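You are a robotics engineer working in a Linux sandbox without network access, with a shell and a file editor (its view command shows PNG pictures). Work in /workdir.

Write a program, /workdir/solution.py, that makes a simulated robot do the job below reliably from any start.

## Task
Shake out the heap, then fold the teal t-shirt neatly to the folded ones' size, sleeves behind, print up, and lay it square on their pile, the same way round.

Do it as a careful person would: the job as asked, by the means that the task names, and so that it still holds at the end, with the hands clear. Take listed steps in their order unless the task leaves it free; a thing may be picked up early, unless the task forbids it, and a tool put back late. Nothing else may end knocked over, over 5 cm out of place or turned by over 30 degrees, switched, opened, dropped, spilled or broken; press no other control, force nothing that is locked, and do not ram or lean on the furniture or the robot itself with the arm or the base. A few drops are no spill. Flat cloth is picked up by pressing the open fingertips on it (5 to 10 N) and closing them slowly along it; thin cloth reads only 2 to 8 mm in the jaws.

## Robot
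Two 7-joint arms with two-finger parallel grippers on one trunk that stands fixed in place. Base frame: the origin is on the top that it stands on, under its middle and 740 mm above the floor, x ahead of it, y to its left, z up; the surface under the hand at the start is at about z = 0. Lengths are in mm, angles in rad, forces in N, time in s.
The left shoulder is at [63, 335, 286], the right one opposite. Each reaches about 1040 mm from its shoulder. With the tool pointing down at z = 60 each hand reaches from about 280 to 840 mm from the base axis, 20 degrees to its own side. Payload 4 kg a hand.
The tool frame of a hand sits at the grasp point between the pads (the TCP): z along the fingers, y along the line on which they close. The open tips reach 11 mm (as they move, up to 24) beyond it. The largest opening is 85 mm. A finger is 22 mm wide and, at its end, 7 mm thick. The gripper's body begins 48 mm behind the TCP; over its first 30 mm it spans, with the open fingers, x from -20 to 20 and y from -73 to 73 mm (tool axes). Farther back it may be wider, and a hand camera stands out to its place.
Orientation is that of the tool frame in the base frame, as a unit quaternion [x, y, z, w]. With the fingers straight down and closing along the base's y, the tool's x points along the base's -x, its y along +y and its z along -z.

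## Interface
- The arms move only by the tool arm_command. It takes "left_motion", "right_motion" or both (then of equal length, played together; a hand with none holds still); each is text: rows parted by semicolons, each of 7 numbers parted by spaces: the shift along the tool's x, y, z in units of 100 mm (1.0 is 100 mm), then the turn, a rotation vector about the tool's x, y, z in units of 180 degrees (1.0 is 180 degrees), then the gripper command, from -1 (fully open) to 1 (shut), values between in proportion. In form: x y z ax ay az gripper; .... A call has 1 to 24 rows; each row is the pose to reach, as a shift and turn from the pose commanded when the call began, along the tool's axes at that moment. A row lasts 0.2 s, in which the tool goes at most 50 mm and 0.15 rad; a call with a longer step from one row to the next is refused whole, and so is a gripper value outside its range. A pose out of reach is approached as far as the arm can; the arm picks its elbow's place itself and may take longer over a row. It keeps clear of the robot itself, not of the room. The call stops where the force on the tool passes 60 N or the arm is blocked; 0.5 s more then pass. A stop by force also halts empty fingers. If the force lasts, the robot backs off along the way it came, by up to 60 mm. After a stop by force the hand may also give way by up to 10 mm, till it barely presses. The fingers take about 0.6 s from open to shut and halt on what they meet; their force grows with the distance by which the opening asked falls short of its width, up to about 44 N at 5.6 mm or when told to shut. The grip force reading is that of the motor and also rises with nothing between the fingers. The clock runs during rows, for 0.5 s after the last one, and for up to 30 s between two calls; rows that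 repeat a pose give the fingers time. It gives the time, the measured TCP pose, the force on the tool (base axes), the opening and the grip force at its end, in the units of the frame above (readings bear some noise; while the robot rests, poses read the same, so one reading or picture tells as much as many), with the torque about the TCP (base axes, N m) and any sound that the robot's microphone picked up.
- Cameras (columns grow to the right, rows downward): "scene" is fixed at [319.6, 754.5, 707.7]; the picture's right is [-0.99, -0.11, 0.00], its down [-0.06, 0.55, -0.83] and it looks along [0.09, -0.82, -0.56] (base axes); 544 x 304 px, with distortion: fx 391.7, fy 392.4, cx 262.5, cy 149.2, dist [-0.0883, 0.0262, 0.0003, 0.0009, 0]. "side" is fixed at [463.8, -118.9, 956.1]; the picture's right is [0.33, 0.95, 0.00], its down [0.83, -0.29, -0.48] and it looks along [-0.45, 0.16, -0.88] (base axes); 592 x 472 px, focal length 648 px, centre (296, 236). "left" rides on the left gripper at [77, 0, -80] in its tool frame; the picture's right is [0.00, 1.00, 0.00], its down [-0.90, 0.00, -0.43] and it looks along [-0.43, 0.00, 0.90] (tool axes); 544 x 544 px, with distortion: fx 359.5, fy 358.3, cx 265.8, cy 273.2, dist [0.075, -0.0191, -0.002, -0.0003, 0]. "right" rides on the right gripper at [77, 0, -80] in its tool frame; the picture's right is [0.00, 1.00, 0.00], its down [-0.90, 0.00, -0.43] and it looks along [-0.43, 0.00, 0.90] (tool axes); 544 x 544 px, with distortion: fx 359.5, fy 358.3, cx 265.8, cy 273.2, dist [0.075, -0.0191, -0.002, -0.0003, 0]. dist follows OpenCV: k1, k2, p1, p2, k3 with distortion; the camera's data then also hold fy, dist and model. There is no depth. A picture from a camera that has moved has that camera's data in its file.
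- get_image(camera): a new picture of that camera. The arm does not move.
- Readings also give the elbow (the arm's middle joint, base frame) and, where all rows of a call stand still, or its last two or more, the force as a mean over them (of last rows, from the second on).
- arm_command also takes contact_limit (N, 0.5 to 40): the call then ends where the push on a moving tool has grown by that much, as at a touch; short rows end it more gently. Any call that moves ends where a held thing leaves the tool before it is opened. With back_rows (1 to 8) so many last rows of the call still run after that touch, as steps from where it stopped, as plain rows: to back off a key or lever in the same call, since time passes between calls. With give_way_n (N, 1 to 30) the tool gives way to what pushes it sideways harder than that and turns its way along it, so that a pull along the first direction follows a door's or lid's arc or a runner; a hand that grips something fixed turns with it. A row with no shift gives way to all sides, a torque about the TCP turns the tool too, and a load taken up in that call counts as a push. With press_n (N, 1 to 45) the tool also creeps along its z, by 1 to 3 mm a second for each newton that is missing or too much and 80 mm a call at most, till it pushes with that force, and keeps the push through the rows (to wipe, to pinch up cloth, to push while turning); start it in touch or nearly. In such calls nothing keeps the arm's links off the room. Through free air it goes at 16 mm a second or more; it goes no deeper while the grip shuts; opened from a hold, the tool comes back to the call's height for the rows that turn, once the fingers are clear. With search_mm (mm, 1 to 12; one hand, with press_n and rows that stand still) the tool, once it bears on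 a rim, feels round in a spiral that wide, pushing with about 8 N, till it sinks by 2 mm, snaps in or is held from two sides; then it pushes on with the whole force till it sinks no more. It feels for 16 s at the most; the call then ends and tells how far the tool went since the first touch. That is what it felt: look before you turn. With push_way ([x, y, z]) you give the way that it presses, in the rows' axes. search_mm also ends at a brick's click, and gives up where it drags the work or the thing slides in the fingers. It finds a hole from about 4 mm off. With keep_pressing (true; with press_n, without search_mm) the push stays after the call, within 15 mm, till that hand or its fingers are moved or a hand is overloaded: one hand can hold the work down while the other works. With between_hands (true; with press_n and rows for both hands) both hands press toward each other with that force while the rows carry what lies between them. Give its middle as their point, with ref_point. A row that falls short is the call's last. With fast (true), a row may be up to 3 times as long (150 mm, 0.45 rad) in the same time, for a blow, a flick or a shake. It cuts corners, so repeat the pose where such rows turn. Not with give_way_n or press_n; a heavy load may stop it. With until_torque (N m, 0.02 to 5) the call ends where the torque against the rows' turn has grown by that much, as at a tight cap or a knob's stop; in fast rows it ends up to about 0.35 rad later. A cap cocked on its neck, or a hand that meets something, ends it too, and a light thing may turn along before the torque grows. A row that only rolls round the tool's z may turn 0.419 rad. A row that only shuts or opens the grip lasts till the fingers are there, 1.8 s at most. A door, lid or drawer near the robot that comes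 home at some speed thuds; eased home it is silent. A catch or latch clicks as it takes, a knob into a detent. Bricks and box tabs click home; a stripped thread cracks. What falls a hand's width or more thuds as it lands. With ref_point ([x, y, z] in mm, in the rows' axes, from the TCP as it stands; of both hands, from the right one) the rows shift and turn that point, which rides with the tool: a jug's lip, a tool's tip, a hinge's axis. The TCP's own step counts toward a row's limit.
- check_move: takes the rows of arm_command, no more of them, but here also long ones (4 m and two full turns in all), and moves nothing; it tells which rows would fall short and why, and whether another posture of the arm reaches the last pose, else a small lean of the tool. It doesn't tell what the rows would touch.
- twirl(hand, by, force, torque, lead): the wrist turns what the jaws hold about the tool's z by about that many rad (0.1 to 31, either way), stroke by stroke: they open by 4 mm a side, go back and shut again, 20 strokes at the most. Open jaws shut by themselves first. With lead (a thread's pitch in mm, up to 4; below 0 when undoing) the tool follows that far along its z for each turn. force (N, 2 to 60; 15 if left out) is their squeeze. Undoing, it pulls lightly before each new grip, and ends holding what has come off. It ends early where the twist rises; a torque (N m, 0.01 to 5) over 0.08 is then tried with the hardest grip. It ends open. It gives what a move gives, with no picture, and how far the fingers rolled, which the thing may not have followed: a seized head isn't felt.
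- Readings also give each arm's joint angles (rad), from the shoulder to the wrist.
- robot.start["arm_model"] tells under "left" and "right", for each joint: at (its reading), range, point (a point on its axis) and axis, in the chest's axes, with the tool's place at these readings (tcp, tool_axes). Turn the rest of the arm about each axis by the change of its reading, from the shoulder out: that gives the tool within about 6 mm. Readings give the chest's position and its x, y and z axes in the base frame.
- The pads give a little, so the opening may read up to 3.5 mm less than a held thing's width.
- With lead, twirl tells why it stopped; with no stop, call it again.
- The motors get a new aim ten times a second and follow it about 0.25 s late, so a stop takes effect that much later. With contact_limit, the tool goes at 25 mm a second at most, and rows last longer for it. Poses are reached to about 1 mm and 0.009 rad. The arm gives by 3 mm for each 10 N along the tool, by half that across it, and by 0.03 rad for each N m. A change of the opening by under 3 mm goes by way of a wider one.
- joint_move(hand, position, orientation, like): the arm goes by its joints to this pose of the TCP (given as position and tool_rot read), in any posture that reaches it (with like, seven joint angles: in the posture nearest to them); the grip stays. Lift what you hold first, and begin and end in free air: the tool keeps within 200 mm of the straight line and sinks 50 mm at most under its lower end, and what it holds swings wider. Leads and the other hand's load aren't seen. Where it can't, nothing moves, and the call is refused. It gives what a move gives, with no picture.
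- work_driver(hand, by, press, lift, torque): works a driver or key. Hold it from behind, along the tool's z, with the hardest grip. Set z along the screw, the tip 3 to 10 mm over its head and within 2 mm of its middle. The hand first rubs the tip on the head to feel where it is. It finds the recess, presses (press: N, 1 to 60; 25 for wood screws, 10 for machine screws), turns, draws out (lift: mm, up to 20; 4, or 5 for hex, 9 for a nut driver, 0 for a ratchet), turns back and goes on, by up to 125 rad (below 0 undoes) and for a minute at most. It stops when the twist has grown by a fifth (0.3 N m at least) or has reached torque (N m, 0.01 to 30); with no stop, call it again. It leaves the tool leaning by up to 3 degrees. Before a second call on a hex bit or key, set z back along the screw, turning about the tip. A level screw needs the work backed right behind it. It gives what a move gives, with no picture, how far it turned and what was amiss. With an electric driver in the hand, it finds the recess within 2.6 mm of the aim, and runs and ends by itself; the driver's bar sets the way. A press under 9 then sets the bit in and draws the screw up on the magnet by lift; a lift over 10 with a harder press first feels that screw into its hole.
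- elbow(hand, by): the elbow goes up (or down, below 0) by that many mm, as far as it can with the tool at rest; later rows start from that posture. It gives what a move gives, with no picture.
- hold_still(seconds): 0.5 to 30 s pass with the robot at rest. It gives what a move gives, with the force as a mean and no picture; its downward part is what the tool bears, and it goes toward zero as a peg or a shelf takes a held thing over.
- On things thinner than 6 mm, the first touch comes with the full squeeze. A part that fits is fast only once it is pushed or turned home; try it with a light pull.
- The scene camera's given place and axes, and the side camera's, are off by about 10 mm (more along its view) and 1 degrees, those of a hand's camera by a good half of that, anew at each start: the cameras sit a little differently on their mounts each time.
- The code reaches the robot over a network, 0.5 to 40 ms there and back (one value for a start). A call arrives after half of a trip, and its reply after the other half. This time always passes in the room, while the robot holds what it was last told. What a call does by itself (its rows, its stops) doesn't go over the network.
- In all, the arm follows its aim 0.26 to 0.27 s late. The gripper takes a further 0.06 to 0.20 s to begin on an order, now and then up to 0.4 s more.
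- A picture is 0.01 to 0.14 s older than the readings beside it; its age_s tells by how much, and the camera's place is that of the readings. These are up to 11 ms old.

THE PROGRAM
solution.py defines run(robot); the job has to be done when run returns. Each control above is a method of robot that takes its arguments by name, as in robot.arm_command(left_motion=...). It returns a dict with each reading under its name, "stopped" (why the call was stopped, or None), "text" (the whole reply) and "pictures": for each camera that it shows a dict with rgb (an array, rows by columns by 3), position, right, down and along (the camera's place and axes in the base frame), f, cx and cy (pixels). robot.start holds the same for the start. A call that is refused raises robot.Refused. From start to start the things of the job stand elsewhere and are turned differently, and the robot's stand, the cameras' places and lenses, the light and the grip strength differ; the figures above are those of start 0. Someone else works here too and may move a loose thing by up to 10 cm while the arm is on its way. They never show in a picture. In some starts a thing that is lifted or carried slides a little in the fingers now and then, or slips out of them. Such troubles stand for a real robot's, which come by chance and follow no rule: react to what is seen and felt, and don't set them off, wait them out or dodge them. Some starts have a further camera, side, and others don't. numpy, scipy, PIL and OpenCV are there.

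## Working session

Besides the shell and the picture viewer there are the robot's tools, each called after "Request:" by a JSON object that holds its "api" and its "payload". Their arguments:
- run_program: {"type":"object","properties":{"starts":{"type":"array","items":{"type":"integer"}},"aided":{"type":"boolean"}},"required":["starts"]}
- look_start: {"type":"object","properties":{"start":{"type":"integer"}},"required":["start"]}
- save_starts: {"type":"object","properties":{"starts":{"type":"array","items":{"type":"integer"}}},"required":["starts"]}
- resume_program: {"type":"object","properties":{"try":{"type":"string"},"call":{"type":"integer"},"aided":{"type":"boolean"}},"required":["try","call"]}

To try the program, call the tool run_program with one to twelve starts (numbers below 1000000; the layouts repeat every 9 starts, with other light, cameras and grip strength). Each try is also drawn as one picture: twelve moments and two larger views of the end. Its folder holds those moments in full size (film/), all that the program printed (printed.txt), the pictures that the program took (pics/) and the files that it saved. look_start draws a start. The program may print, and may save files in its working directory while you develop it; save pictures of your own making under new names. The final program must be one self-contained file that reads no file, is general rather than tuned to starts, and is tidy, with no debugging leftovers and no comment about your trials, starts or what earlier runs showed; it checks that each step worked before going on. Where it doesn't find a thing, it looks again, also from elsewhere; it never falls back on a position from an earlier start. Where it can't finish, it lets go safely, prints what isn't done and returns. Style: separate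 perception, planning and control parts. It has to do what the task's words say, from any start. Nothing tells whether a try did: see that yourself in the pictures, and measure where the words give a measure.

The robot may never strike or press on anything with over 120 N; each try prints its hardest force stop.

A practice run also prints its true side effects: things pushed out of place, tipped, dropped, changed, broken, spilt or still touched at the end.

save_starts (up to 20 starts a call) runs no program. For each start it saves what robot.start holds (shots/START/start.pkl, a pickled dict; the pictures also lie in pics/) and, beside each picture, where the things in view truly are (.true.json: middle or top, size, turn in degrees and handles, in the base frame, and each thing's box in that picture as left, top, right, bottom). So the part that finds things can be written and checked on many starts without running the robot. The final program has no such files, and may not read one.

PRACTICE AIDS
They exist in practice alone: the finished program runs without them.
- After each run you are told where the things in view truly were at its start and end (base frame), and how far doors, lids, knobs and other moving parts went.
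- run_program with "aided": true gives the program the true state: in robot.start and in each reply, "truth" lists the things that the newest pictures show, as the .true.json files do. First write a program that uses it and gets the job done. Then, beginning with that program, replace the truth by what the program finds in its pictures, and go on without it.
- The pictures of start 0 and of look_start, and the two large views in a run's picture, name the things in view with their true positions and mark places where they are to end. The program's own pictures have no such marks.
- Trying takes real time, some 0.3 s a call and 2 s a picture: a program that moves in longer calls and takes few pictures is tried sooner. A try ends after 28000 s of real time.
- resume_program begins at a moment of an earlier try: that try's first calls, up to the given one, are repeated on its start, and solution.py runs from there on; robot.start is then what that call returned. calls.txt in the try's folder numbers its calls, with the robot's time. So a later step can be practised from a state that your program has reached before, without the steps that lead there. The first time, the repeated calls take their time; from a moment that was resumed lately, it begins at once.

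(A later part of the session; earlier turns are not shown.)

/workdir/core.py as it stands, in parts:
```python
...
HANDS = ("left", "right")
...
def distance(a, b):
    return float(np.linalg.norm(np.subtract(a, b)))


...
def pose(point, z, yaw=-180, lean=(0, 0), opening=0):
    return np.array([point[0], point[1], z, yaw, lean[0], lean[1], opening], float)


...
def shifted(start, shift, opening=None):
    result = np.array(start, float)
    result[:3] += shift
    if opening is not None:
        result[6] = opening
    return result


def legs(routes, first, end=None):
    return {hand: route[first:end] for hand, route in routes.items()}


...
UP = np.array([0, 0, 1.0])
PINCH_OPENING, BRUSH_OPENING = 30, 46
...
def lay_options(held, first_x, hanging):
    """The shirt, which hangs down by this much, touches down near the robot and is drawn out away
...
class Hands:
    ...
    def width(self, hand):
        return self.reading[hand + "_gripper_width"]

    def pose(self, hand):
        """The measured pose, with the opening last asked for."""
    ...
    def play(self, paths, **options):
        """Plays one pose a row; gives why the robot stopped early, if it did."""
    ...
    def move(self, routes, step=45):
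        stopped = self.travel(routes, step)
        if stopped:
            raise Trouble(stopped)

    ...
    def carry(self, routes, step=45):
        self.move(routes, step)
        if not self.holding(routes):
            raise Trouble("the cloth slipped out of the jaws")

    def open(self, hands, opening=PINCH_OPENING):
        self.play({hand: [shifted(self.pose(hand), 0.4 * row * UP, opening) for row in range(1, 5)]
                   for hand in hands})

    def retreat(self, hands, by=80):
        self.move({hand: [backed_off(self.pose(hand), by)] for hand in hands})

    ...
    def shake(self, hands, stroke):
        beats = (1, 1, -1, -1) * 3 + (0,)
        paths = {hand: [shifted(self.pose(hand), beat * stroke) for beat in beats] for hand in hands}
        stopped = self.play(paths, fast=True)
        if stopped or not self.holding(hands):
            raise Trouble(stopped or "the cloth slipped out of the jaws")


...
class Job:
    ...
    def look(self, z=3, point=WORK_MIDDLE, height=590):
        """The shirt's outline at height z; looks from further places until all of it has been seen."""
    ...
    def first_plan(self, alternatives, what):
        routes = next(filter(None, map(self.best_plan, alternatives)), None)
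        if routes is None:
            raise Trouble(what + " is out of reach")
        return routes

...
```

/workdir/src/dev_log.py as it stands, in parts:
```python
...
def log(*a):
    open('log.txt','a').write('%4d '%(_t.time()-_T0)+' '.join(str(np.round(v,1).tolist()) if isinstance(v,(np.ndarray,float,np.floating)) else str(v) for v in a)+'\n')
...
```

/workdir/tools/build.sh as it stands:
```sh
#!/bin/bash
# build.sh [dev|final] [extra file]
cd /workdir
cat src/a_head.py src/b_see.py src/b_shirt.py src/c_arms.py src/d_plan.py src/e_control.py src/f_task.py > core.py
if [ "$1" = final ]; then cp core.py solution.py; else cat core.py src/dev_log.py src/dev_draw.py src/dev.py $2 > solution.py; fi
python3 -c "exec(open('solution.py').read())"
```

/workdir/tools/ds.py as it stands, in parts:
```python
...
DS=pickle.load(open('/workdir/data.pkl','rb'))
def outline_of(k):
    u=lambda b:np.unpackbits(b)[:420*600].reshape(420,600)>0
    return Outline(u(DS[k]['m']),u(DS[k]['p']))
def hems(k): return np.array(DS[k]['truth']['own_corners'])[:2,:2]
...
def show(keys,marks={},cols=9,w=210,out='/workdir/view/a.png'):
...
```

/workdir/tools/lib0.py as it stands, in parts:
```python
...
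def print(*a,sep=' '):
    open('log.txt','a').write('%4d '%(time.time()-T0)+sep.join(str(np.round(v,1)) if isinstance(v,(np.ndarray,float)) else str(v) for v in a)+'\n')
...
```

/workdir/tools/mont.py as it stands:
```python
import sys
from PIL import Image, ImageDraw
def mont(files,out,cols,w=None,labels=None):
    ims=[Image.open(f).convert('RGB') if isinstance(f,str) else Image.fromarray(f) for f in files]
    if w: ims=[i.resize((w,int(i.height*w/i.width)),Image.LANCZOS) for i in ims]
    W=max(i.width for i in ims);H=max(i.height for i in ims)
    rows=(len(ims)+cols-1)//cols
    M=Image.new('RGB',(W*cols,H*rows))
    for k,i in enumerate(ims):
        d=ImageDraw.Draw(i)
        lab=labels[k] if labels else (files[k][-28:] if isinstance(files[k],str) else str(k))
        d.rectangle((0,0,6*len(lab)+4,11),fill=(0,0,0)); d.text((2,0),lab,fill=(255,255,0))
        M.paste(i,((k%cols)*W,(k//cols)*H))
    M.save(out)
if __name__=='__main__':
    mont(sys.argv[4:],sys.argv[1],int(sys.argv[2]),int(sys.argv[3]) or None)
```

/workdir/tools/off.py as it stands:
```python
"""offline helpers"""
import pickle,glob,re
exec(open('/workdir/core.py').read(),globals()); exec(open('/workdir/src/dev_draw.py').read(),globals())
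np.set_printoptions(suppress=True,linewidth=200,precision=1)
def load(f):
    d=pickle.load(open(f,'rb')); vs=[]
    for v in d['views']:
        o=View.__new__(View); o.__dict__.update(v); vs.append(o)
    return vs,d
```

```bash
cd /workdir; cat > exp/lay3.py <<'E'
def exp(job,robot,var):
    h=job.hands; n=[0]
    def snap():
        n[0]+=1; cv2.imwrite('p%d.jpg'%n[0],robot.get_image(camera='scene')['pictures']['scene']['rgb'][...,::-1])
    held={k:h.pose(k) for k in HANDS}
    lay=job.first_plan(([lay_options(held,x,320)] for x in range(160,400,30)),'t')
    log(lay['left'][:5,:6])
    snap(); h.carry(legs(lay,0,1),35); snap()
    r={}
    for k in HANDS:
        w=lay[k]; a=w[1].copy(); b=w[1].copy()
        if var=='a':
            a[2]=365; b[0]+=100; b[2]=285; b[4:6]=0
            r[k]=np.array([a,b,w[3],w[4]])
    h.carry(legs(r,0,1),40); snap(); h.carry(legs(r,1,2),40); snap(); h.carry(legs(r,2),40); snap()
    h.open(HANDS,BRUSH_OPENING); h.move(legs(lay,-3),12); h.retreat(HANDS); job.look()
E
python3 tools/res.py exp/lay3.py 034_start51:64:a
```

```text
[(125.4, 'a')]
```

Request:
{"api": "resume_program", "payload": {"try": "034_start51", "call": 64, "aided": true}}

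```text
start 51: the program ran to its end; ended at 146 s after 17 calls; force stops 0; side effects: none; picture: runs/037_start51/film.png
truly, at the start (base frame, mm): teal t-shirt middle [204.0, 22.0, 32.0], its own corners (two of the hem, then the upper outer ends) [[200.0, 101.0, 1.0], [209.0, 29.0, 1.0], [106.0, -27.0, 1.0], [281.0, 77.0, 1.0]], the middle of its top edge [182.0, -62.0, 5.0], 20% lying open; shirt basket middle [338.0, -310.0, 25.0], turned 179.0 degrees
truly, at the end (base frame, mm): teal t-shirt middle [438.0, 124.0, 7.0], its own corners (two of the hem, then the upper outer ends) [[428.0, 29.0, 2.0], [654.0, -34.0, 2.0], [605.0, 300.0, 8.0], [239.0, 135.0, 1.0]], the middle of its top edge [371.0, 290.0, 2.0], 77% lying open; shirt basket middle [338.0, -310.0, 25.0], turned 179.0 degrees
```

```bash
cd /workdir; d=runs/$(ls runs | tail -1); cat $d/log.txt; python3 tools/mont.py view/a.png 3 544 $d/p?.jpg $d/s01.jpg
```

```text
 432 RESUME 125.4 a
 433 [[190.0, 294.0, 485.0, -270.0, 0.0, 0.0], [205.0, 294.0, 320.0, -270.0, 0.0, 0.0], [389.0, 294.0, 160.0, -270.0, 0.0, 0.0], [538.0, 294.0, 54.0, -270.0, 0.0, 0.0], [588.0, 294.0, 33.0, -270.0, 0.0, 0.0]]
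 480   open ('l', [588, 293, 34, -270, 0, 0], 3.4) ('r', [589, -43, 35, -269, 0, 0], 3.6)
 506   posture right [234.1, -331.3, 667.1] [164.7, -228.3, 678.8]  
 508 LOOK 1 t146 cov 0.77  fl 3472 v 1 top 30.0
 508 END 145.9 {'name': 'teal t-shirt', 'centre': [438.0, 124.0, 7.0], 'corners': [[235.0, 83.0, 9.0], [649.0, -43.0, 5.0], [605.0, 300.0, 8.0], [317.0, 285.0, 5.0]], 'top_z': 30.0, 'own_corners': [[428.0, 29.0, 2.0], [654.0, -34.0, 2.0], [605.0, 300.0, 8.0], [239.0, 135.0, 1.0]], 'lies_open': 0.77, 'neck': [371.0, 290.0, 2.0]}
```

View /workdir/view/a.png

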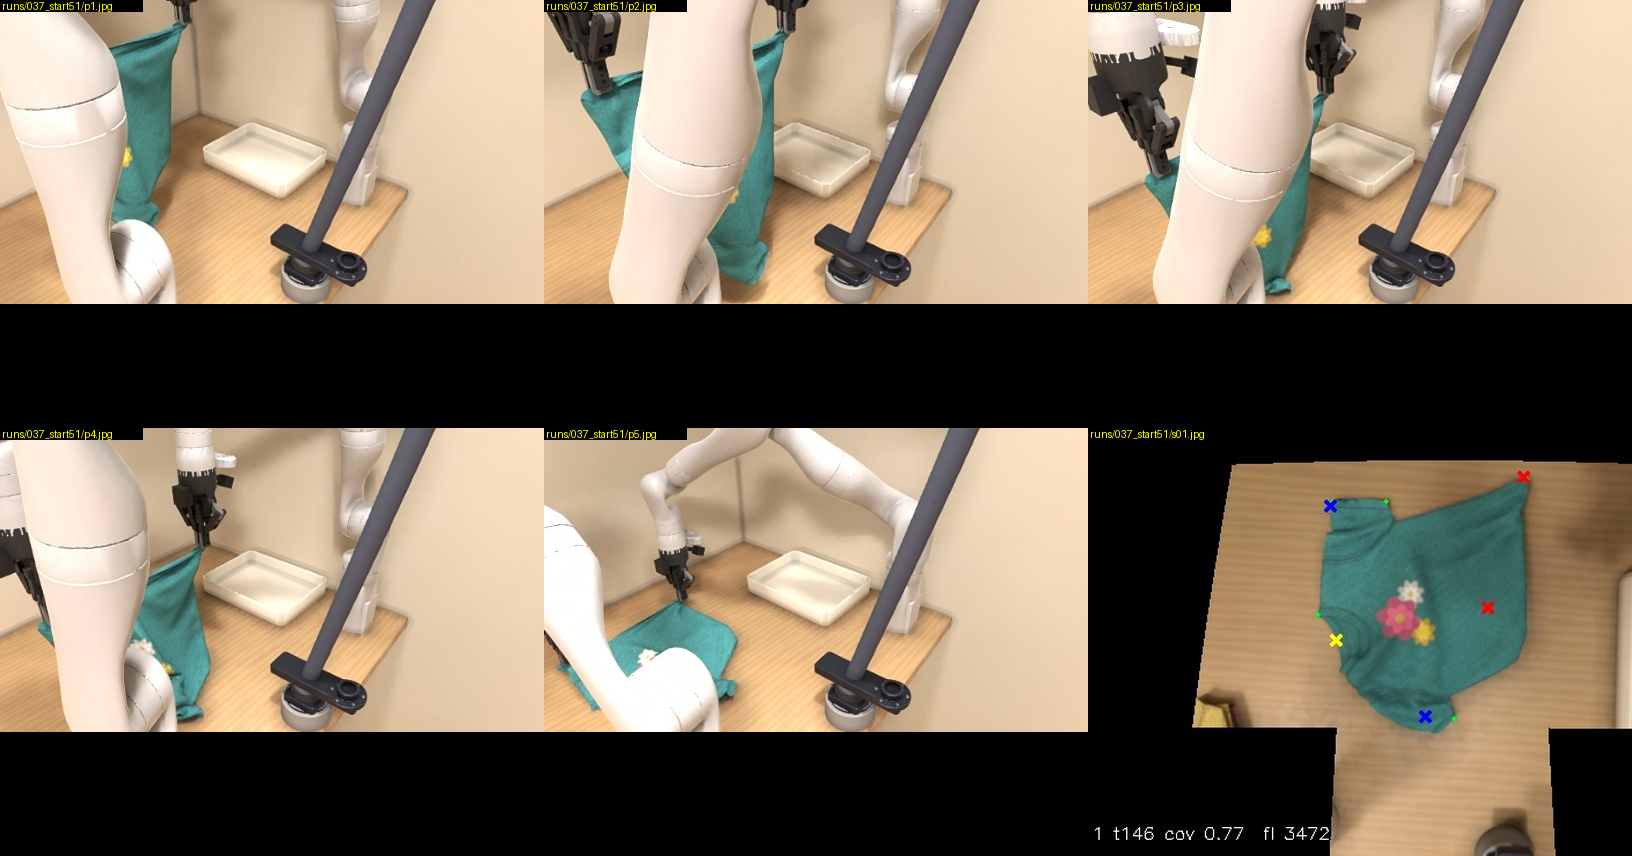

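```bash
cd /workdir; cat > exp/lay3.py <<'E'
def exp(job,robot,var):
    h=job.hands; n=[0]
    def snap():
        n[0]+=1; cv2.imwrite('p%d.jpg'%n[0],robot.get_image(camera='scene')['pictures']['scene']['rgb'][...,::-1])
    held={k:h.pose(k) for k in HANDS}
    span=held['left'][1]-held['right'][1]
    lay=job.first_plan(([lay_options(held,x,320)] for x in range(160,400,30)),'t')
    T=float(var)
    def narrow(d): return (span-np.sqrt(span**2-d**2))/2
    h.carry({'left':[shifted(held['left'],(0,-narrow(T),15))],'right':[shifted(held['right'],(0,narrow(T),15-T))]},35); snap()
    for i,(dl,dr) in enumerate(((10,10-T),(T,0),(0.7*T,0))):
        lay['left'][i,2]+=dl; lay['right'][i,2]+=dr
        lay['left'][i,1]-=narrow(dl-dr); lay['right'][i,1]+=narrow(dl-dr)
    h.carry(legs(lay,0,1),35); snap()
    h.carry(legs(lay,1,-3),40); snap()
    h.open(HANDS,BRUSH_OPENING); h.move(legs(lay,-3),12); h.retreat(HANDS); job.look()
E
python3 tools/res.py exp/lay3.py 034_start51:64:120
```

```text
[(125.4, '120')]
```

Request:
{"api": "resume_program", "payload": {"try": "034_start51", "call": 64, "aided": true}}

```text
start 51: the program ran to its end; ended at 146 s after 14 calls; force stops 0; side effects: none; picture: runs/038_start51/film.png
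truly, at the start (base frame, mm): teal t-shirt middle [204.0, 22.0, 32.0], its own corners (two of the hem, then the upper outer ends) [[200.0, 101.0, 1.0], [209.0, 29.0, 1.0], [106.0, -27.0, 1.0], [281.0, 77.0, 1.0]], the middle of its top edge [182.0, -62.0, 5.0], 20% lying open; shirt basket middle [338.0, -310.0, 25.0], turned 179.0 degrees
truly, at the end (base frame, mm): teal t-shirt middle [441.0, 124.0, 7.0], its own corners (two of the hem, then the upper outer ends) [[438.0, -49.0, 2.0], [655.0, -32.0, 2.0], [600.0, 300.0, 9.0], [227.0, 165.0, 1.0]], the middle of its top edge [372.0, 285.0, 2.0], 77% lying open; shirt basket middle [338.0, -310.0, 25.0], turned 179.0 degrees
```

```bash
cd /workdir; d=runs/$(ls runs | tail -1); cat $d/log.txt; python3 tools/mont.py view/a.png 2 544 $d/p?.jpg $d/s01.jpg
```

```text
  17 RESUME 125.4 120
  63   open ('l', [587, 294, 32, -270, 0, 0], 3.4) ('r', [588, -44, 32, -270, 0, 0], 3.6)
  94   posture right [236.5, -332.9, 665.5] [169.5, -228.9, 679.7]  
  96 LOOK 1 t146 cov 0.76  fl 3196 v 1 top 32.0
  96 END 145.9 {'name': 'teal t-shirt', 'centre': [441.0, 124.0, 7.0], 'corners': [[219.0, 178.0, 11.0], [363.0, -49.0, 11.0], [651.0, -41.0, 5.0], [612.0, 292.0, 5.0]], 'top_z': 32.0, 'own_corners': [[438.0, -49.0, 2.0], [655.0, -32.0, 2.0], [600.0, 300.0, 9.0], [227.0, 165.0, 1.0]], 'lies_open': 0.77, 'neck': [372.0, 285.0, 2.0]}
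```

View /workdir/view/a.png

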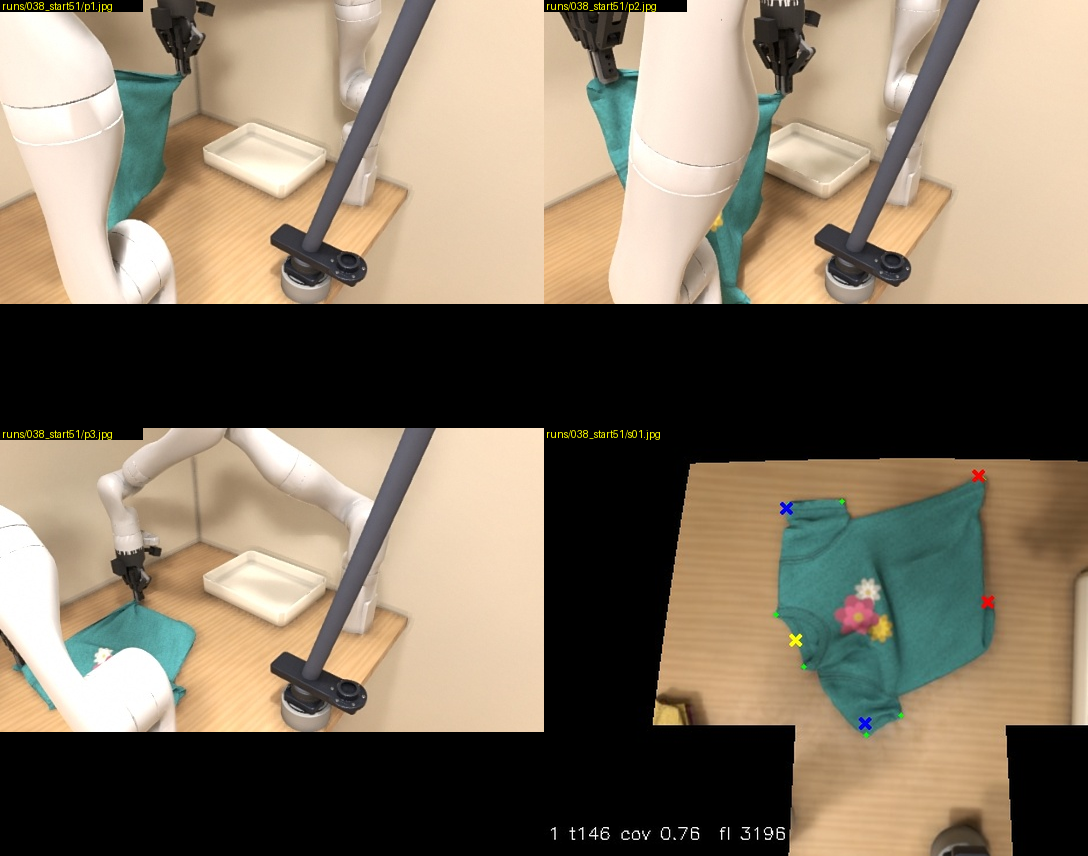

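```bash
cd /workdir; cat > exp/lay3.py <<'E'
def exp(job,robot,var):
    h=job.hands; n=[0]
    def snap():
        n[0]+=1; r=robot.get_image(camera='scene'); cv2.imwrite('p%d.jpg'%n[0],r['pictures']['scene']['rgb'][...,::-1])
        log([t['own_corners'] for t in r['truth'] if t['name'].startswith('teal')])
    held={k:h.pose(k) for k in HANDS}
    span=held['left'][1]-held['right'][1]
    lay=job.first_plan(([lay_options(held,x,320)] for x in range(160,400,30)),'t')
    T=float(var); snap()
    def narrow(d): return (span-np.sqrt(span**2-d**2))/2
    h.carry({'left':[shifted(held['left'],(0,-narrow(T),55))],'right':[shifted(held['right'],(0,narrow(T),55-T))]},35); snap()
    h.shake(HANDS,25*UP); snap()
    for i,(dl,dr) in enumerate(((50,50-T),(T,0),(0.7*T,0))):
        lay['left'][i,2]+=dl; lay['right'][i,2]+=dr
        lay['left'][i,1]-=narrow(dl-dr); lay['right'][i,1]+=narrow(dl-dr)
    h.carry(legs(lay,0,1),35); snap()
    h.carry(legs(lay,1,-3),40); snap()
    h.open(HANDS,BRUSH_OPENING); h.move(legs(lay,-3),12); h.retreat(HANDS); job.look()
E
python3 tools/res.py exp/lay3.py 034_start51:64:160
```

```text
[(125.4, '160')]
```

Request:
{"api": "resume_program", "payload": {"try": "034_start51", "call": 64, "aided": true}}

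```text
start 51: the program ran to its end; ended at 128 s after 5 calls; force stops 0; side effects: shirt is still touched; picture: runs/039_start51/film.png
truly, at the start (base frame, mm): teal t-shirt middle [204.0, 22.0, 32.0], its own corners (two of the hem, then the upper outer ends) [[200.0, 101.0, 1.0], [209.0, 29.0, 1.0], [106.0, -27.0, 1.0], [281.0, 77.0, 1.0]], the middle of its top edge [182.0, -62.0, 5.0], 20% lying open; shirt basket middle [338.0, -310.0, 25.0], turned 179.0 degrees
truly, at the end (base frame, mm): teal t-shirt middle [366.0, 153.0, 287.0], its own corners (two of the hem, then the upper outer ends) [[411.0, 8.0, 121.0], [350.0, -51.0, 368.0], [358.0, 285.0, 516.0], [390.0, 186.0, 62.0]], the middle of its top edge [344.0, 277.0, 272.0], 15% lying open
```

```bash
cd /workdir; d=runs/$(ls runs | tail -1); cat $d/log.txt; python3 tools/mont.py view/a.png 3 544 $d/p?.jpg $d/s01.jpg
```

```text
  11 RESUME 125.4 160
  13 [[[391.0, 70.0, 212.0], [350.0, -71.0, 447.0], [357.0, 304.0, 452.0], [355.0, 135.0, 35.0]]]
  19 [[[426.0, 33.0, 104.0], [350.0, -50.0, 343.0], [358.0, 284.0, 508.0], [388.0, 192.0, 53.0]]]
  24   play ['fast'] the right hand fell short | left hand out of reach, approached as far as the arm can: row 1 (row 1: joint 6 at its end (1 is at the shoulder); short by 17.0 mm and 0.0 rad)
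  24 TROUBLE the right hand fell short
  24 TROUBLE the right hand fell short
  24 END 128.2 NoneTraceback (most recent call last):
  File "/workdir/tools/mont.py", line 16, in <module>
    mont(sys.argv[4:],sys.argv[1],int(sys.argv[2]),int(sys.argv[3]) or None)
    ~~~~^^^^^^^^^^^^^^^^^^^^^^^^^^^^^^^^^^^^^^^^^^^^^^^^^^^^^^^^^^^^^^^^^^^^
  File "/workdir/tools/mont.py", line 4, in mont
    ims=[Image.open(f).convert('RGB') if isinstance(f,str) else Image.fromarray(f) for f in files]
         ~~~~~~~~~~^^^
    fp = builtins.open(filename, "rb")
FileNotFoundError: [Errno 2] No such file or directory: 'runs/039_start51/s01.jpg'
```

View /workdir/view/a.png

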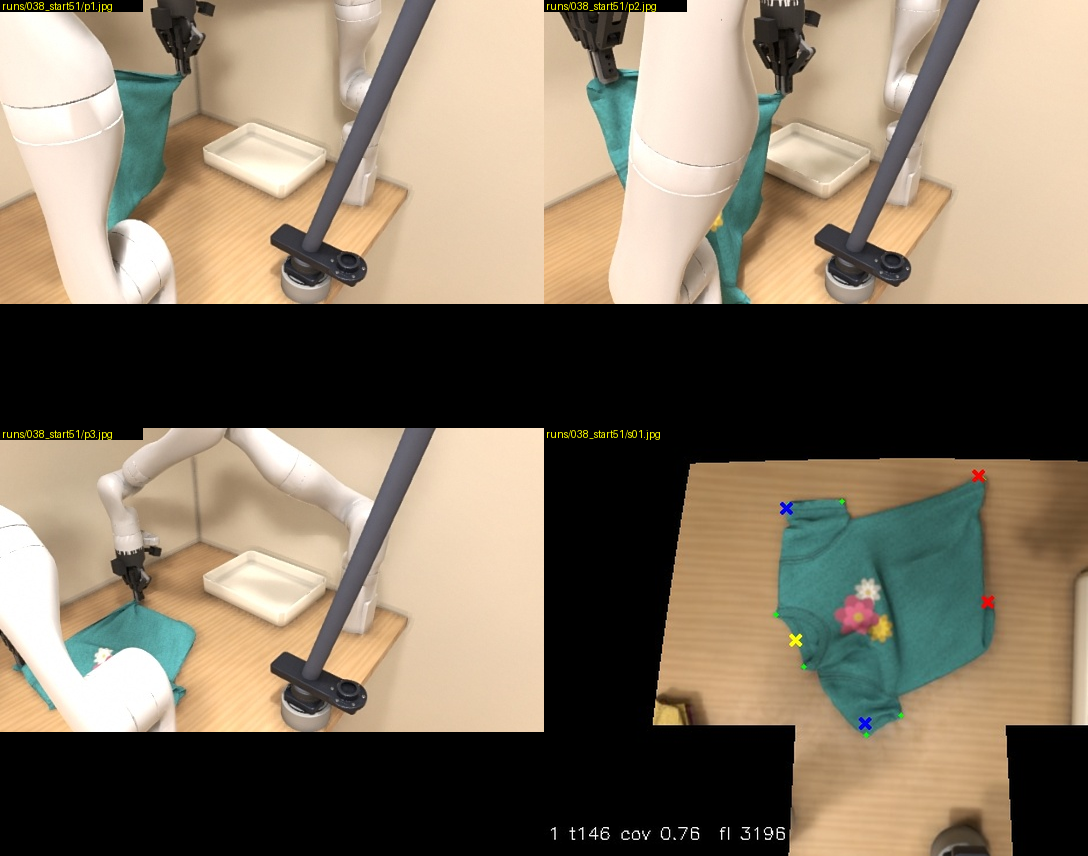

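```bash
cd /workdir; cat > exp/shake1.py <<'E'
def exp(job,robot,var):
    h=job.hands; n=[0]
    def snap(t=''):
        n[0]+=1; r=robot.get_image(camera='scene'); cv2.imwrite('p%d.jpg'%n[0],r['pictures']['scene']['rgb'][...,::-1])
        c=np.array([t['own_corners'] for t in r['truth'] if t['name'].startswith('teal')][0]); log(t,r['clock'],c,'B-A',c[0]-c[1],distance(c[0],c[1]),[h.width(k) for k in HANDS])
    held={k:h.pose(k) for k in HANDS}
    def shake(beats,stroke,off=(0,0,0)):
        s=h.play({k:[shifted(held[k],np.array(off)+b*np.array(stroke)) for b in beats]+[held[k]]*5 for k in HANDS},fast=True); snap('%s %s %s'%(beats[:4],stroke,s))
    snap()
    shake((-1,-1,1,1)*3,(0,0,60),(0,0,-50))
    shake((-1,1)*5,(0,0,60),(0,0,-50))
    shake((1,1,-1,-1)*3+(0,),(65,0,0))
    shake((1,-1)*5+(0,),(65,0,0))
E
python3 tools/res.py exp/shake1.py 034_start51:64:0
```

```text
[(125.4, '0')]
```

Request:
{"api": "resume_program", "payload": {"try": "034_start51", "call": 64, "aided": true}}

```text
start 51: the program ran to its end; ended at 125 s after 1 calls; force stops 0; side effects: shirt is still touched; picture: runs/040_start51/film.png
truly, at the start (base frame, mm): teal t-shirt middle [204.0, 22.0, 32.0], its own corners (two of the hem, then the upper outer ends) [[200.0, 101.0, 1.0], [209.0, 29.0, 1.0], [106.0, -27.0, 1.0], [281.0, 77.0, 1.0]], the middle of its top edge [182.0, -62.0, 5.0], 20% lying open; shirt basket middle [338.0, -310.0, 25.0], turned 179.0 degrees
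truly, at the end (base frame, mm): teal t-shirt middle [363.0, 116.0, 284.0], its own corners (two of the hem, then the upper outer ends) [[398.0, 66.0, 211.0], [350.0, -71.0, 448.0], [357.0, 304.0, 452.0], [357.0, 133.0, 35.0]], the middle of its top edge [352.0, 245.0, 220.0], 15% lying open
```

```bash
cd /workdir; d=runs/$(ls runs | tail -1); cat $d/log.txt
```

```text
  11 RESUME 125.4 0
  13 CRASH Traceback (most recent call last):
  File "solution.py", line 1500, in run
    try: _run(robot)
         ~~~~^^^^^^^
  File "solution.py", line 1528, in _run
    try: exp(job,robot,var)
         ~~~^^^^^^^^^^^^^^^
  File "solution.py", line 1515, in exp
    snap()
    ~~~~^^
  File "solution.py", line 1511, in snap
    c=np.array([t['own_corners'] for t in r['truth'] if t['name'].startswith('teal')][0]); log(t,r['clock'],c,'B-A',c[0]-c[1],distance(c[0],c[1]),[h.width(k) for k in HANDS])
                                                                                                 ~^^^^^^^^^
KeyError: 'clock'

  13 END 125.4 None
```

```bash
cd /workdir; sed -i "s/log(t,r\['clock'\],c/log(t,c/" exp/shake1.py; python3 tools/res.py exp/shake1.py 034_start51:64:0
```

```text
[(125.4, '0')]
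```

Request:
{"api": "resume_program", "payload": {"try": "034_start51", "call": 64, "aided": true}}

```text
start 51: the program ran to its end; ended at 150 s after 9 calls; force stops 0; side effects: shirt is still touched; picture: runs/041_start51/film.png
truly, at the start (base frame, mm): teal t-shirt middle [204.0, 22.0, 32.0], its own corners (two of the hem, then the upper outer ends) [[200.0, 101.0, 1.0], [209.0, 29.0, 1.0], [106.0, -27.0, 1.0], [281.0, 77.0, 1.0]], the middle of its top edge [182.0, -62.0, 5.0], 20% lying open; shirt basket middle [338.0, -310.0, 25.0], turned 179.0 degrees
truly, at the end (base frame, mm): teal t-shirt middle [348.0, 115.0, 284.0], its own corners (two of the hem, then the upper outer ends) [[377.0, 44.0, 202.0], [351.0, -70.0, 447.0], [351.0, 302.0, 455.0], [344.0, 154.0, 23.0]], the middle of its top edge [314.0, 256.0, 223.0], 14% lying open
```

```bash
cd /workdir; d=runs/$(ls runs | tail -1); cat $d/log.txt
```

```text
  12 RESUME 125.4 0
  13  [[398.0, 66.0, 211.0], [350.0, -71.0, 448.0], [357.0, 304.0, 452.0], [357.0, 134.0, 34.0]] B-A [48.0, 137.0, -237.0] 277.9 [3.4, 3.6]
  36 (-1, -1, 1, 1) (0, 0, 60) None [[388.0, 71.0, 211.0], [349.0, -70.0, 447.0], [357.0, 304.0, 454.0], [355.0, 143.0, 37.0]] B-A [39.0, 141.0, -236.0] 277.7 [3.4, 3.6]
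  68 (-1, 1, -1, 1) (0, 0, 60) None [[394.0, 68.0, 212.0], [354.0, -72.0, 448.0], [359.0, 304.0, 450.0], [353.0, 142.0, 35.0]] B-A [40.0, 140.0, -236.0] 277.3 [3.4, 3.6]
  99 (1, 1, -1, -1) (65, 0, 0) None [[380.0, 52.0, 203.0], [348.0, -69.0, 447.0], [357.0, 303.0, 452.0], [338.0, 132.0, 24.0]] B-A [32.0, 121.0, -244.0] 274.2 [3.4, 3.6]
 131 (1, -1, 1, -1) (65, 0, 0) None [[376.0, 44.0, 202.0], [351.0, -70.0, 447.0], [351.0, 302.0, 455.0], [346.0, 152.0, 23.0]] B-A [25.0, 114.0, -245.0] 271.4 [3.4, 3.6]
 131 END 149.9 None
```

```bash
cd /workdir
python3 tools/mont.py view/a.png 3 544 runs/041_start51/p?.jpg
```

```text
(no output)
```

View /workdir/view/a.png

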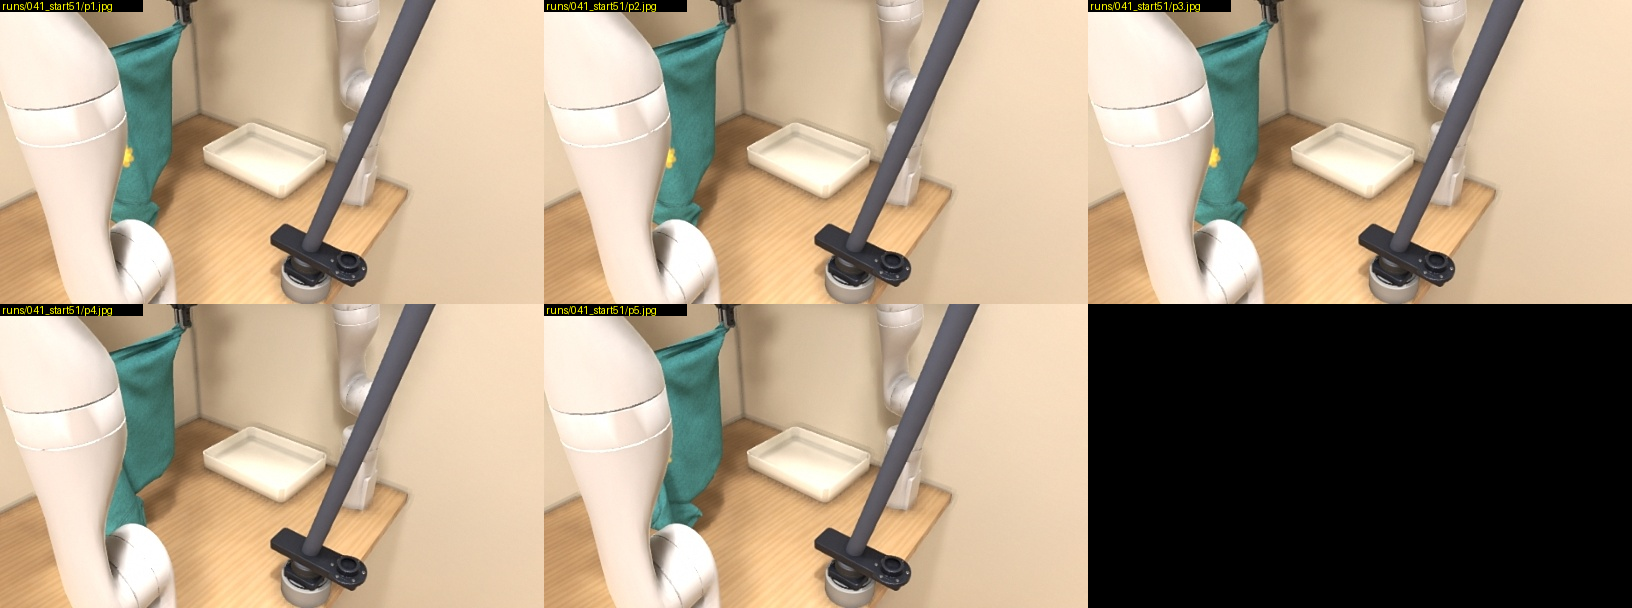

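```bash
cd /workdir; cat tools/data.py tools/ds.py
```

```text
"""builds /workdir/data.pkl: masks + truth of all shake-out looks"""
exec(open('/workdir/tools/off.py').read(),globals())
import os
old=pickle.load(open('/workdir/data.pkl','rb')) if os.path.exists('/workdir/data.pkl') else {}
for f in sorted(glob.glob('/workdir/runs/0*/s[0-9][0-9].pkl')):
    key=f.split('runs/')[1][:-4]
    if key in old or key[:3] in ('010','012','013','014','015','016','017','018','019','020','021','022','023','024','025','026'): continue
    vs,d=load(f)
    if d.get('z',3)!=3 or not d.get('truth'): continue
    keep={}
    O=Outline.__init__
    def spy(s,m,p): keep['m']=np.packbits(m); keep['p']=np.packbits(p); O(s,m,p)
    Outline.__init__=spy
    o,_=find_shirt(vs,3); Outline.__init__=O
    if o is None: continue
    old[key]=dict(keep,truth=d['truth'],last_ends=d.get('last_ends',[]))
pickle.dump(old,open('/workdir/data.pkl','wb')); print(len(old))
exec(open('/workdir/tools/off.py').read(),globals())
DS=pickle.load(open('/workdir/data.pkl','rb'))
def outline_of(k):
    u=lambda b:np.unpackbits(b)[:420*600].reshape(420,600)>0
    return Outline(u(DS[k]['m']),u(DS[k]['p']))
def hems(k): return np.array(DS[k]['truth']['own_corners'])[:2,:2]
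def hem_error(k,pts):
    h=hems(k); return min(max(distance(pts[0],h[0]),distance(pts[1],h[1])),max(distance(pts[0],h[1]),distance(pts[1],h[0])))
def show(keys,marks={},cols=9,w=210,out='/workdir/view/a.png'):
    ims=[]
    for k in keys:
        vs,d=load('/workdir/runs/'+k+'.pkl'); m,t=marks.get(k,([],''))
        im=draw_state(vs,outline_of(k),None,d['truth'],m,'')[10:320,40:430]
        im=cv2.resize(im,(w,w*310//390),interpolation=cv2.INTER_AREA)
        cv2.putText(im,k.replace('_start',':').replace('/s','#')+' '+t,(2,im.shape[0]-4),0,.38,(255,255,255),1); ims.append(im)
    ims+=[ims[0]*0]*(-len(ims)%cols)
    cv2.imwrite(out,np.vstack([np.hstack(ims[i:i+cols]) for i in range(0,len(ims),cols)])[...,::-1])
```

```bash
cd /workdir; tools/build.sh dev; python3 tools/data.py; cat > /tmp/tr.py <<'E'
exec(open('/workdir/tools/ds.py').read())
import re,collections
T=[]
for f in sorted(glob.glob('runs/029_*/log.txt')+glob.glob('runs/034_*/log.txt')+glob.glob('runs/027_*/log.txt')):
    run=f.split('/')[1]; txt=open(f).read()
    parts=re.split(r'\n *\d+ LOOK ',txt)[1:]
    for p in parts:
        n=int(p.split()[0]); k='%s/s%02d'%(run,n); k2='%s/s%02d'%(run,n+1)
        if k not in DS or k2 not in DS or 'SPREAD' not in p or 'TROUBLE' in p: continue
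        m=re.findall(r"pinch \d+s \('l', (\[.*?\]), ([\d.]+), [\d.]+\) \('r', (\[.*?\]), ([\d.]+)",p)
        if not m: continue
        g=[np.array(eval(m[-1][i]))[:2] for i in (0,2)]
        c=np.array(DS[k]['truth']['own_corners'])[:,:2]
        lab=[]; idx=[]
        for q in g:
            d=np.linalg.norm(c-q,axis=1); i=d.argmin(); idx.append(i); lab.append('x' if d[i]>60 else 'H' if i<2 else 'S')
        kind=''.join(sorted(lab))
        if kind=='HS':
            a,b=sorted(idx); kind+= '%d%d'%(a,b)
        o=outline_of(k); o2=outline_of(k2)
        ang=[min(o.corners,key=lambda cc:distance(cc.point,q)).angle for q in g]
        err=[min(distance(cc.point,h) for cc in o2.corners) for h in hems(k2)]
        st=re.search(r'stretch (\d+) -> (\d+)',p)
        T.append(dict(k=k,k2=k2,kind=kind,lab=lab,ang=ang,err=err,cov=o.cover,cov2=o2.cover,w=distance(*hems(k2)),st=st and int(st.group(2)),th=[float(m[-1][i]) for i in (1,3)],hem='SPREAD hem' in p,g=g))
pickle.dump(T,open('/tmp/T.pkl','wb'))
by=collections.defaultdict(list)
for t in T: by[t['run'] if 0 else t['kind']].append(t)
for kind,ts in sorted(by.items()):
    for grp in ('027','029','034'):
        s=[t for t in ts if t['k'][:3]==grp]
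        if s: print(kind,grp,len(s),'both hem corners out',sum(max(t['err'])<28 and t['w']>240 for t in s),'cov2 %.2f'%np.mean([t['cov2'] for t in s]),'stretch',np.median([t['st'] or 0 for t in s]))
E
python3 /tmp/tr.py
```

```text
416
HH 029 21 both hem corners out 13 cov2 0.88 stretch 293.0
HH 034 24 both hem corners out 16 cov2 0.86 stretch 291.5
HS02 029 7 both hem corners out 0 cov2 0.65 stretch 444.0
HS02 034 6 both hem corners out 0 cov2 0.64 stretch 458.5
HS03 029 7 both hem corners out 7 cov2 0.82 stretch 351.0
HS03 034 10 both hem corners out 9 cov2 0.81 stretch 351.5
HS12 029 7 both hem corners out 4 cov2 0.86 stretch 314.0
HS12 034 9 both hem corners out 2 cov2 0.77 stretch 339.0
HS13 029 1 both hem corners out 0 cov2 0.67 stretch 426.0
HS13 034 5 both hem corners out 0 cov2 0.64 stretch 438.0
Hx 029 5 both hem corners out 0 cov2 0.78 stretch 302.0
Hx 034 8 both hem corners out 4 cov2 0.76 stretch 372.0
SS 029 2 both hem corners out 2 cov2 0.71 stretch 420.5
SS 034 3 both hem corners out 3 cov2 0.68 stretch 403.0
Sx 029 4 both hem corners out 0 cov2 0.75 stretch 312.5
Sx 034 2 both hem corners out 0 cov2 0.64 stretch 344.0
xx 029 2 both hem corners out 1 cov2 0.61 stretch 383.5
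xx 034 2 both hem corners out 0 cov2 0.53 stretch 396.5
```

```bash
cd /workdir; cat > /tmp/tr2.py <<'E'
exec(open('/workdir/tools/ds.py').read())
T=pickle.load(open('/tmp/T.pkl','rb'))
import itertools
for run,ts in itertools.groupby(T,key=lambda t:t['k'][:11]):
    print(run,' '.join('%s[%s%s]%s'%(t['k'][-2:],t['kind'],'' if t['lab'].count('H')!=1 else ' %s%.0f'%('lr'[t['lab'].index('H')],t['ang'][t['lab'].index('H')]),'+' if max(t['err'])<28 and t['w']>240 else '-') for t in ts))
ss=[t for t in T if t['kind']=='SS']
show([k for t in ss for k in (t['k'],t['k2'])]+[k for t in T if t['kind']=='HS12' for k in (t['k'],t['k2'])],{t['k']:([(g,c) for g,c in zip(t['g'],((255,0,255),(255,160,0)))],'') for t in T},cols=8,w=230)
E
python3 /tmp/tr2.py
```

```text
029_start30 03[xx]+ 04[Hx l124]- 05[HS12 l105]- 06[HH]- 07[Hx r96]- 08[HS12 l97]+ 09[HH]-
029_start31 02[SS]+ 05[Sx]- 06[Sx]- 07[HH]- 08[HH]- 09[HS12 l98]- 10[HH]-
029_start32 02[HS02 r114]- 03[Sx]- 04[xx]- 05[HH]- 06[HH]- 10[HH]- 11[HS12 l107]+ 12[HH]+
029_start33 02[HS02 r108]- 03[HS03 r101]+ 04[HH]+
029_start34 02[HS02 r82]- 03[HS03 r100]+ 04[HH]+ 05[HH]+
029_start35 02[SS]+ 03[HH]+ 04[HS03 r100]+ 05[HH]+
029_start36 02[HS02 r78]- 03[HS03 r93]+ 04[HH]+ 05[HH]+
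029_start37 02[HS13 r102]- 03[HS12 r71]- 04[Hx r77]- 05[Hx r86]- 06[HS12 l90]+ 08[HH]+
029_start38 02[HS02 r86]- 03[Sx]- 04[HS12 l105]+ 06[HH]+
029_start39 02[HS02 r84]- 03[HS03 r82]+ 04[HH]+ 08[Hx l95]- 09[HS03 l100]+ 10[HH]+
029_start40 02[HS02 r92]- 03[HS03 r67]+ 04[HH]+
034_start42 02[HS02 r101]- 03[HS03 r111]+ 04[HH]+
034_start43 02[SS]+ 03[HH]+ 04[HS03 r94]+ 05[HH]+ 06[HH]+
034_start44 03[Hx l102]+ 04[HH]+ 05[Hx r100]+ 06[HH]+
034_start45 02[HS02 r82]- 03[HS03 r89]+ 04[HH]+ 05[HH]+ 07[Sx]- 08[HS03 r119]- 10[SS]+ 11[HH]+
034_start46 03[xx]- 04[HH]- 05[Hx l96]- 06[HS03 l88]+ 07[HH]- 08[HH]+ 16[xx]-
034_start47 02[HS13 r100]- 03[HS12 r62]- 04[HS13 r65]- 05[HS12 r57]- 06[Hx r46]- 07[HS12 l56]- 08[HH]- 10[HS13 l107]- 11[HS12 l95]+ 12[HH]+
034_start48 02[HS02 r99]- 03[HS03 r74]+ 04[HH]+
034_start49 02[SS]+ 03[HS03 r103]+ 04[HH]+
034_start50 02[HS02 r100]- 03[HS03 r91]+
034_start51 02[HS13 r98]- 03[HS12 r47]- 04[HS13 r67]- 05[HS12 r46]- 06[HH]- 07[HS12 l66]- 08[Hx r59]- 10[Hx l100]+ 11[HS03 l102]+ 12[HH]- 13[HH]-
034_start52 02[HS02 r76]- 03[Sx]- 04[HH]- 05[HS12 l70]- 06[Hx l107]+ 07[HH]+ 11[Hx l119]- 12[HH]- 13[HS12 l100]+ 14[HH]+
034_start53 02[HS02 r90]- 03[HS03 r61]+ 04[HH]+
```

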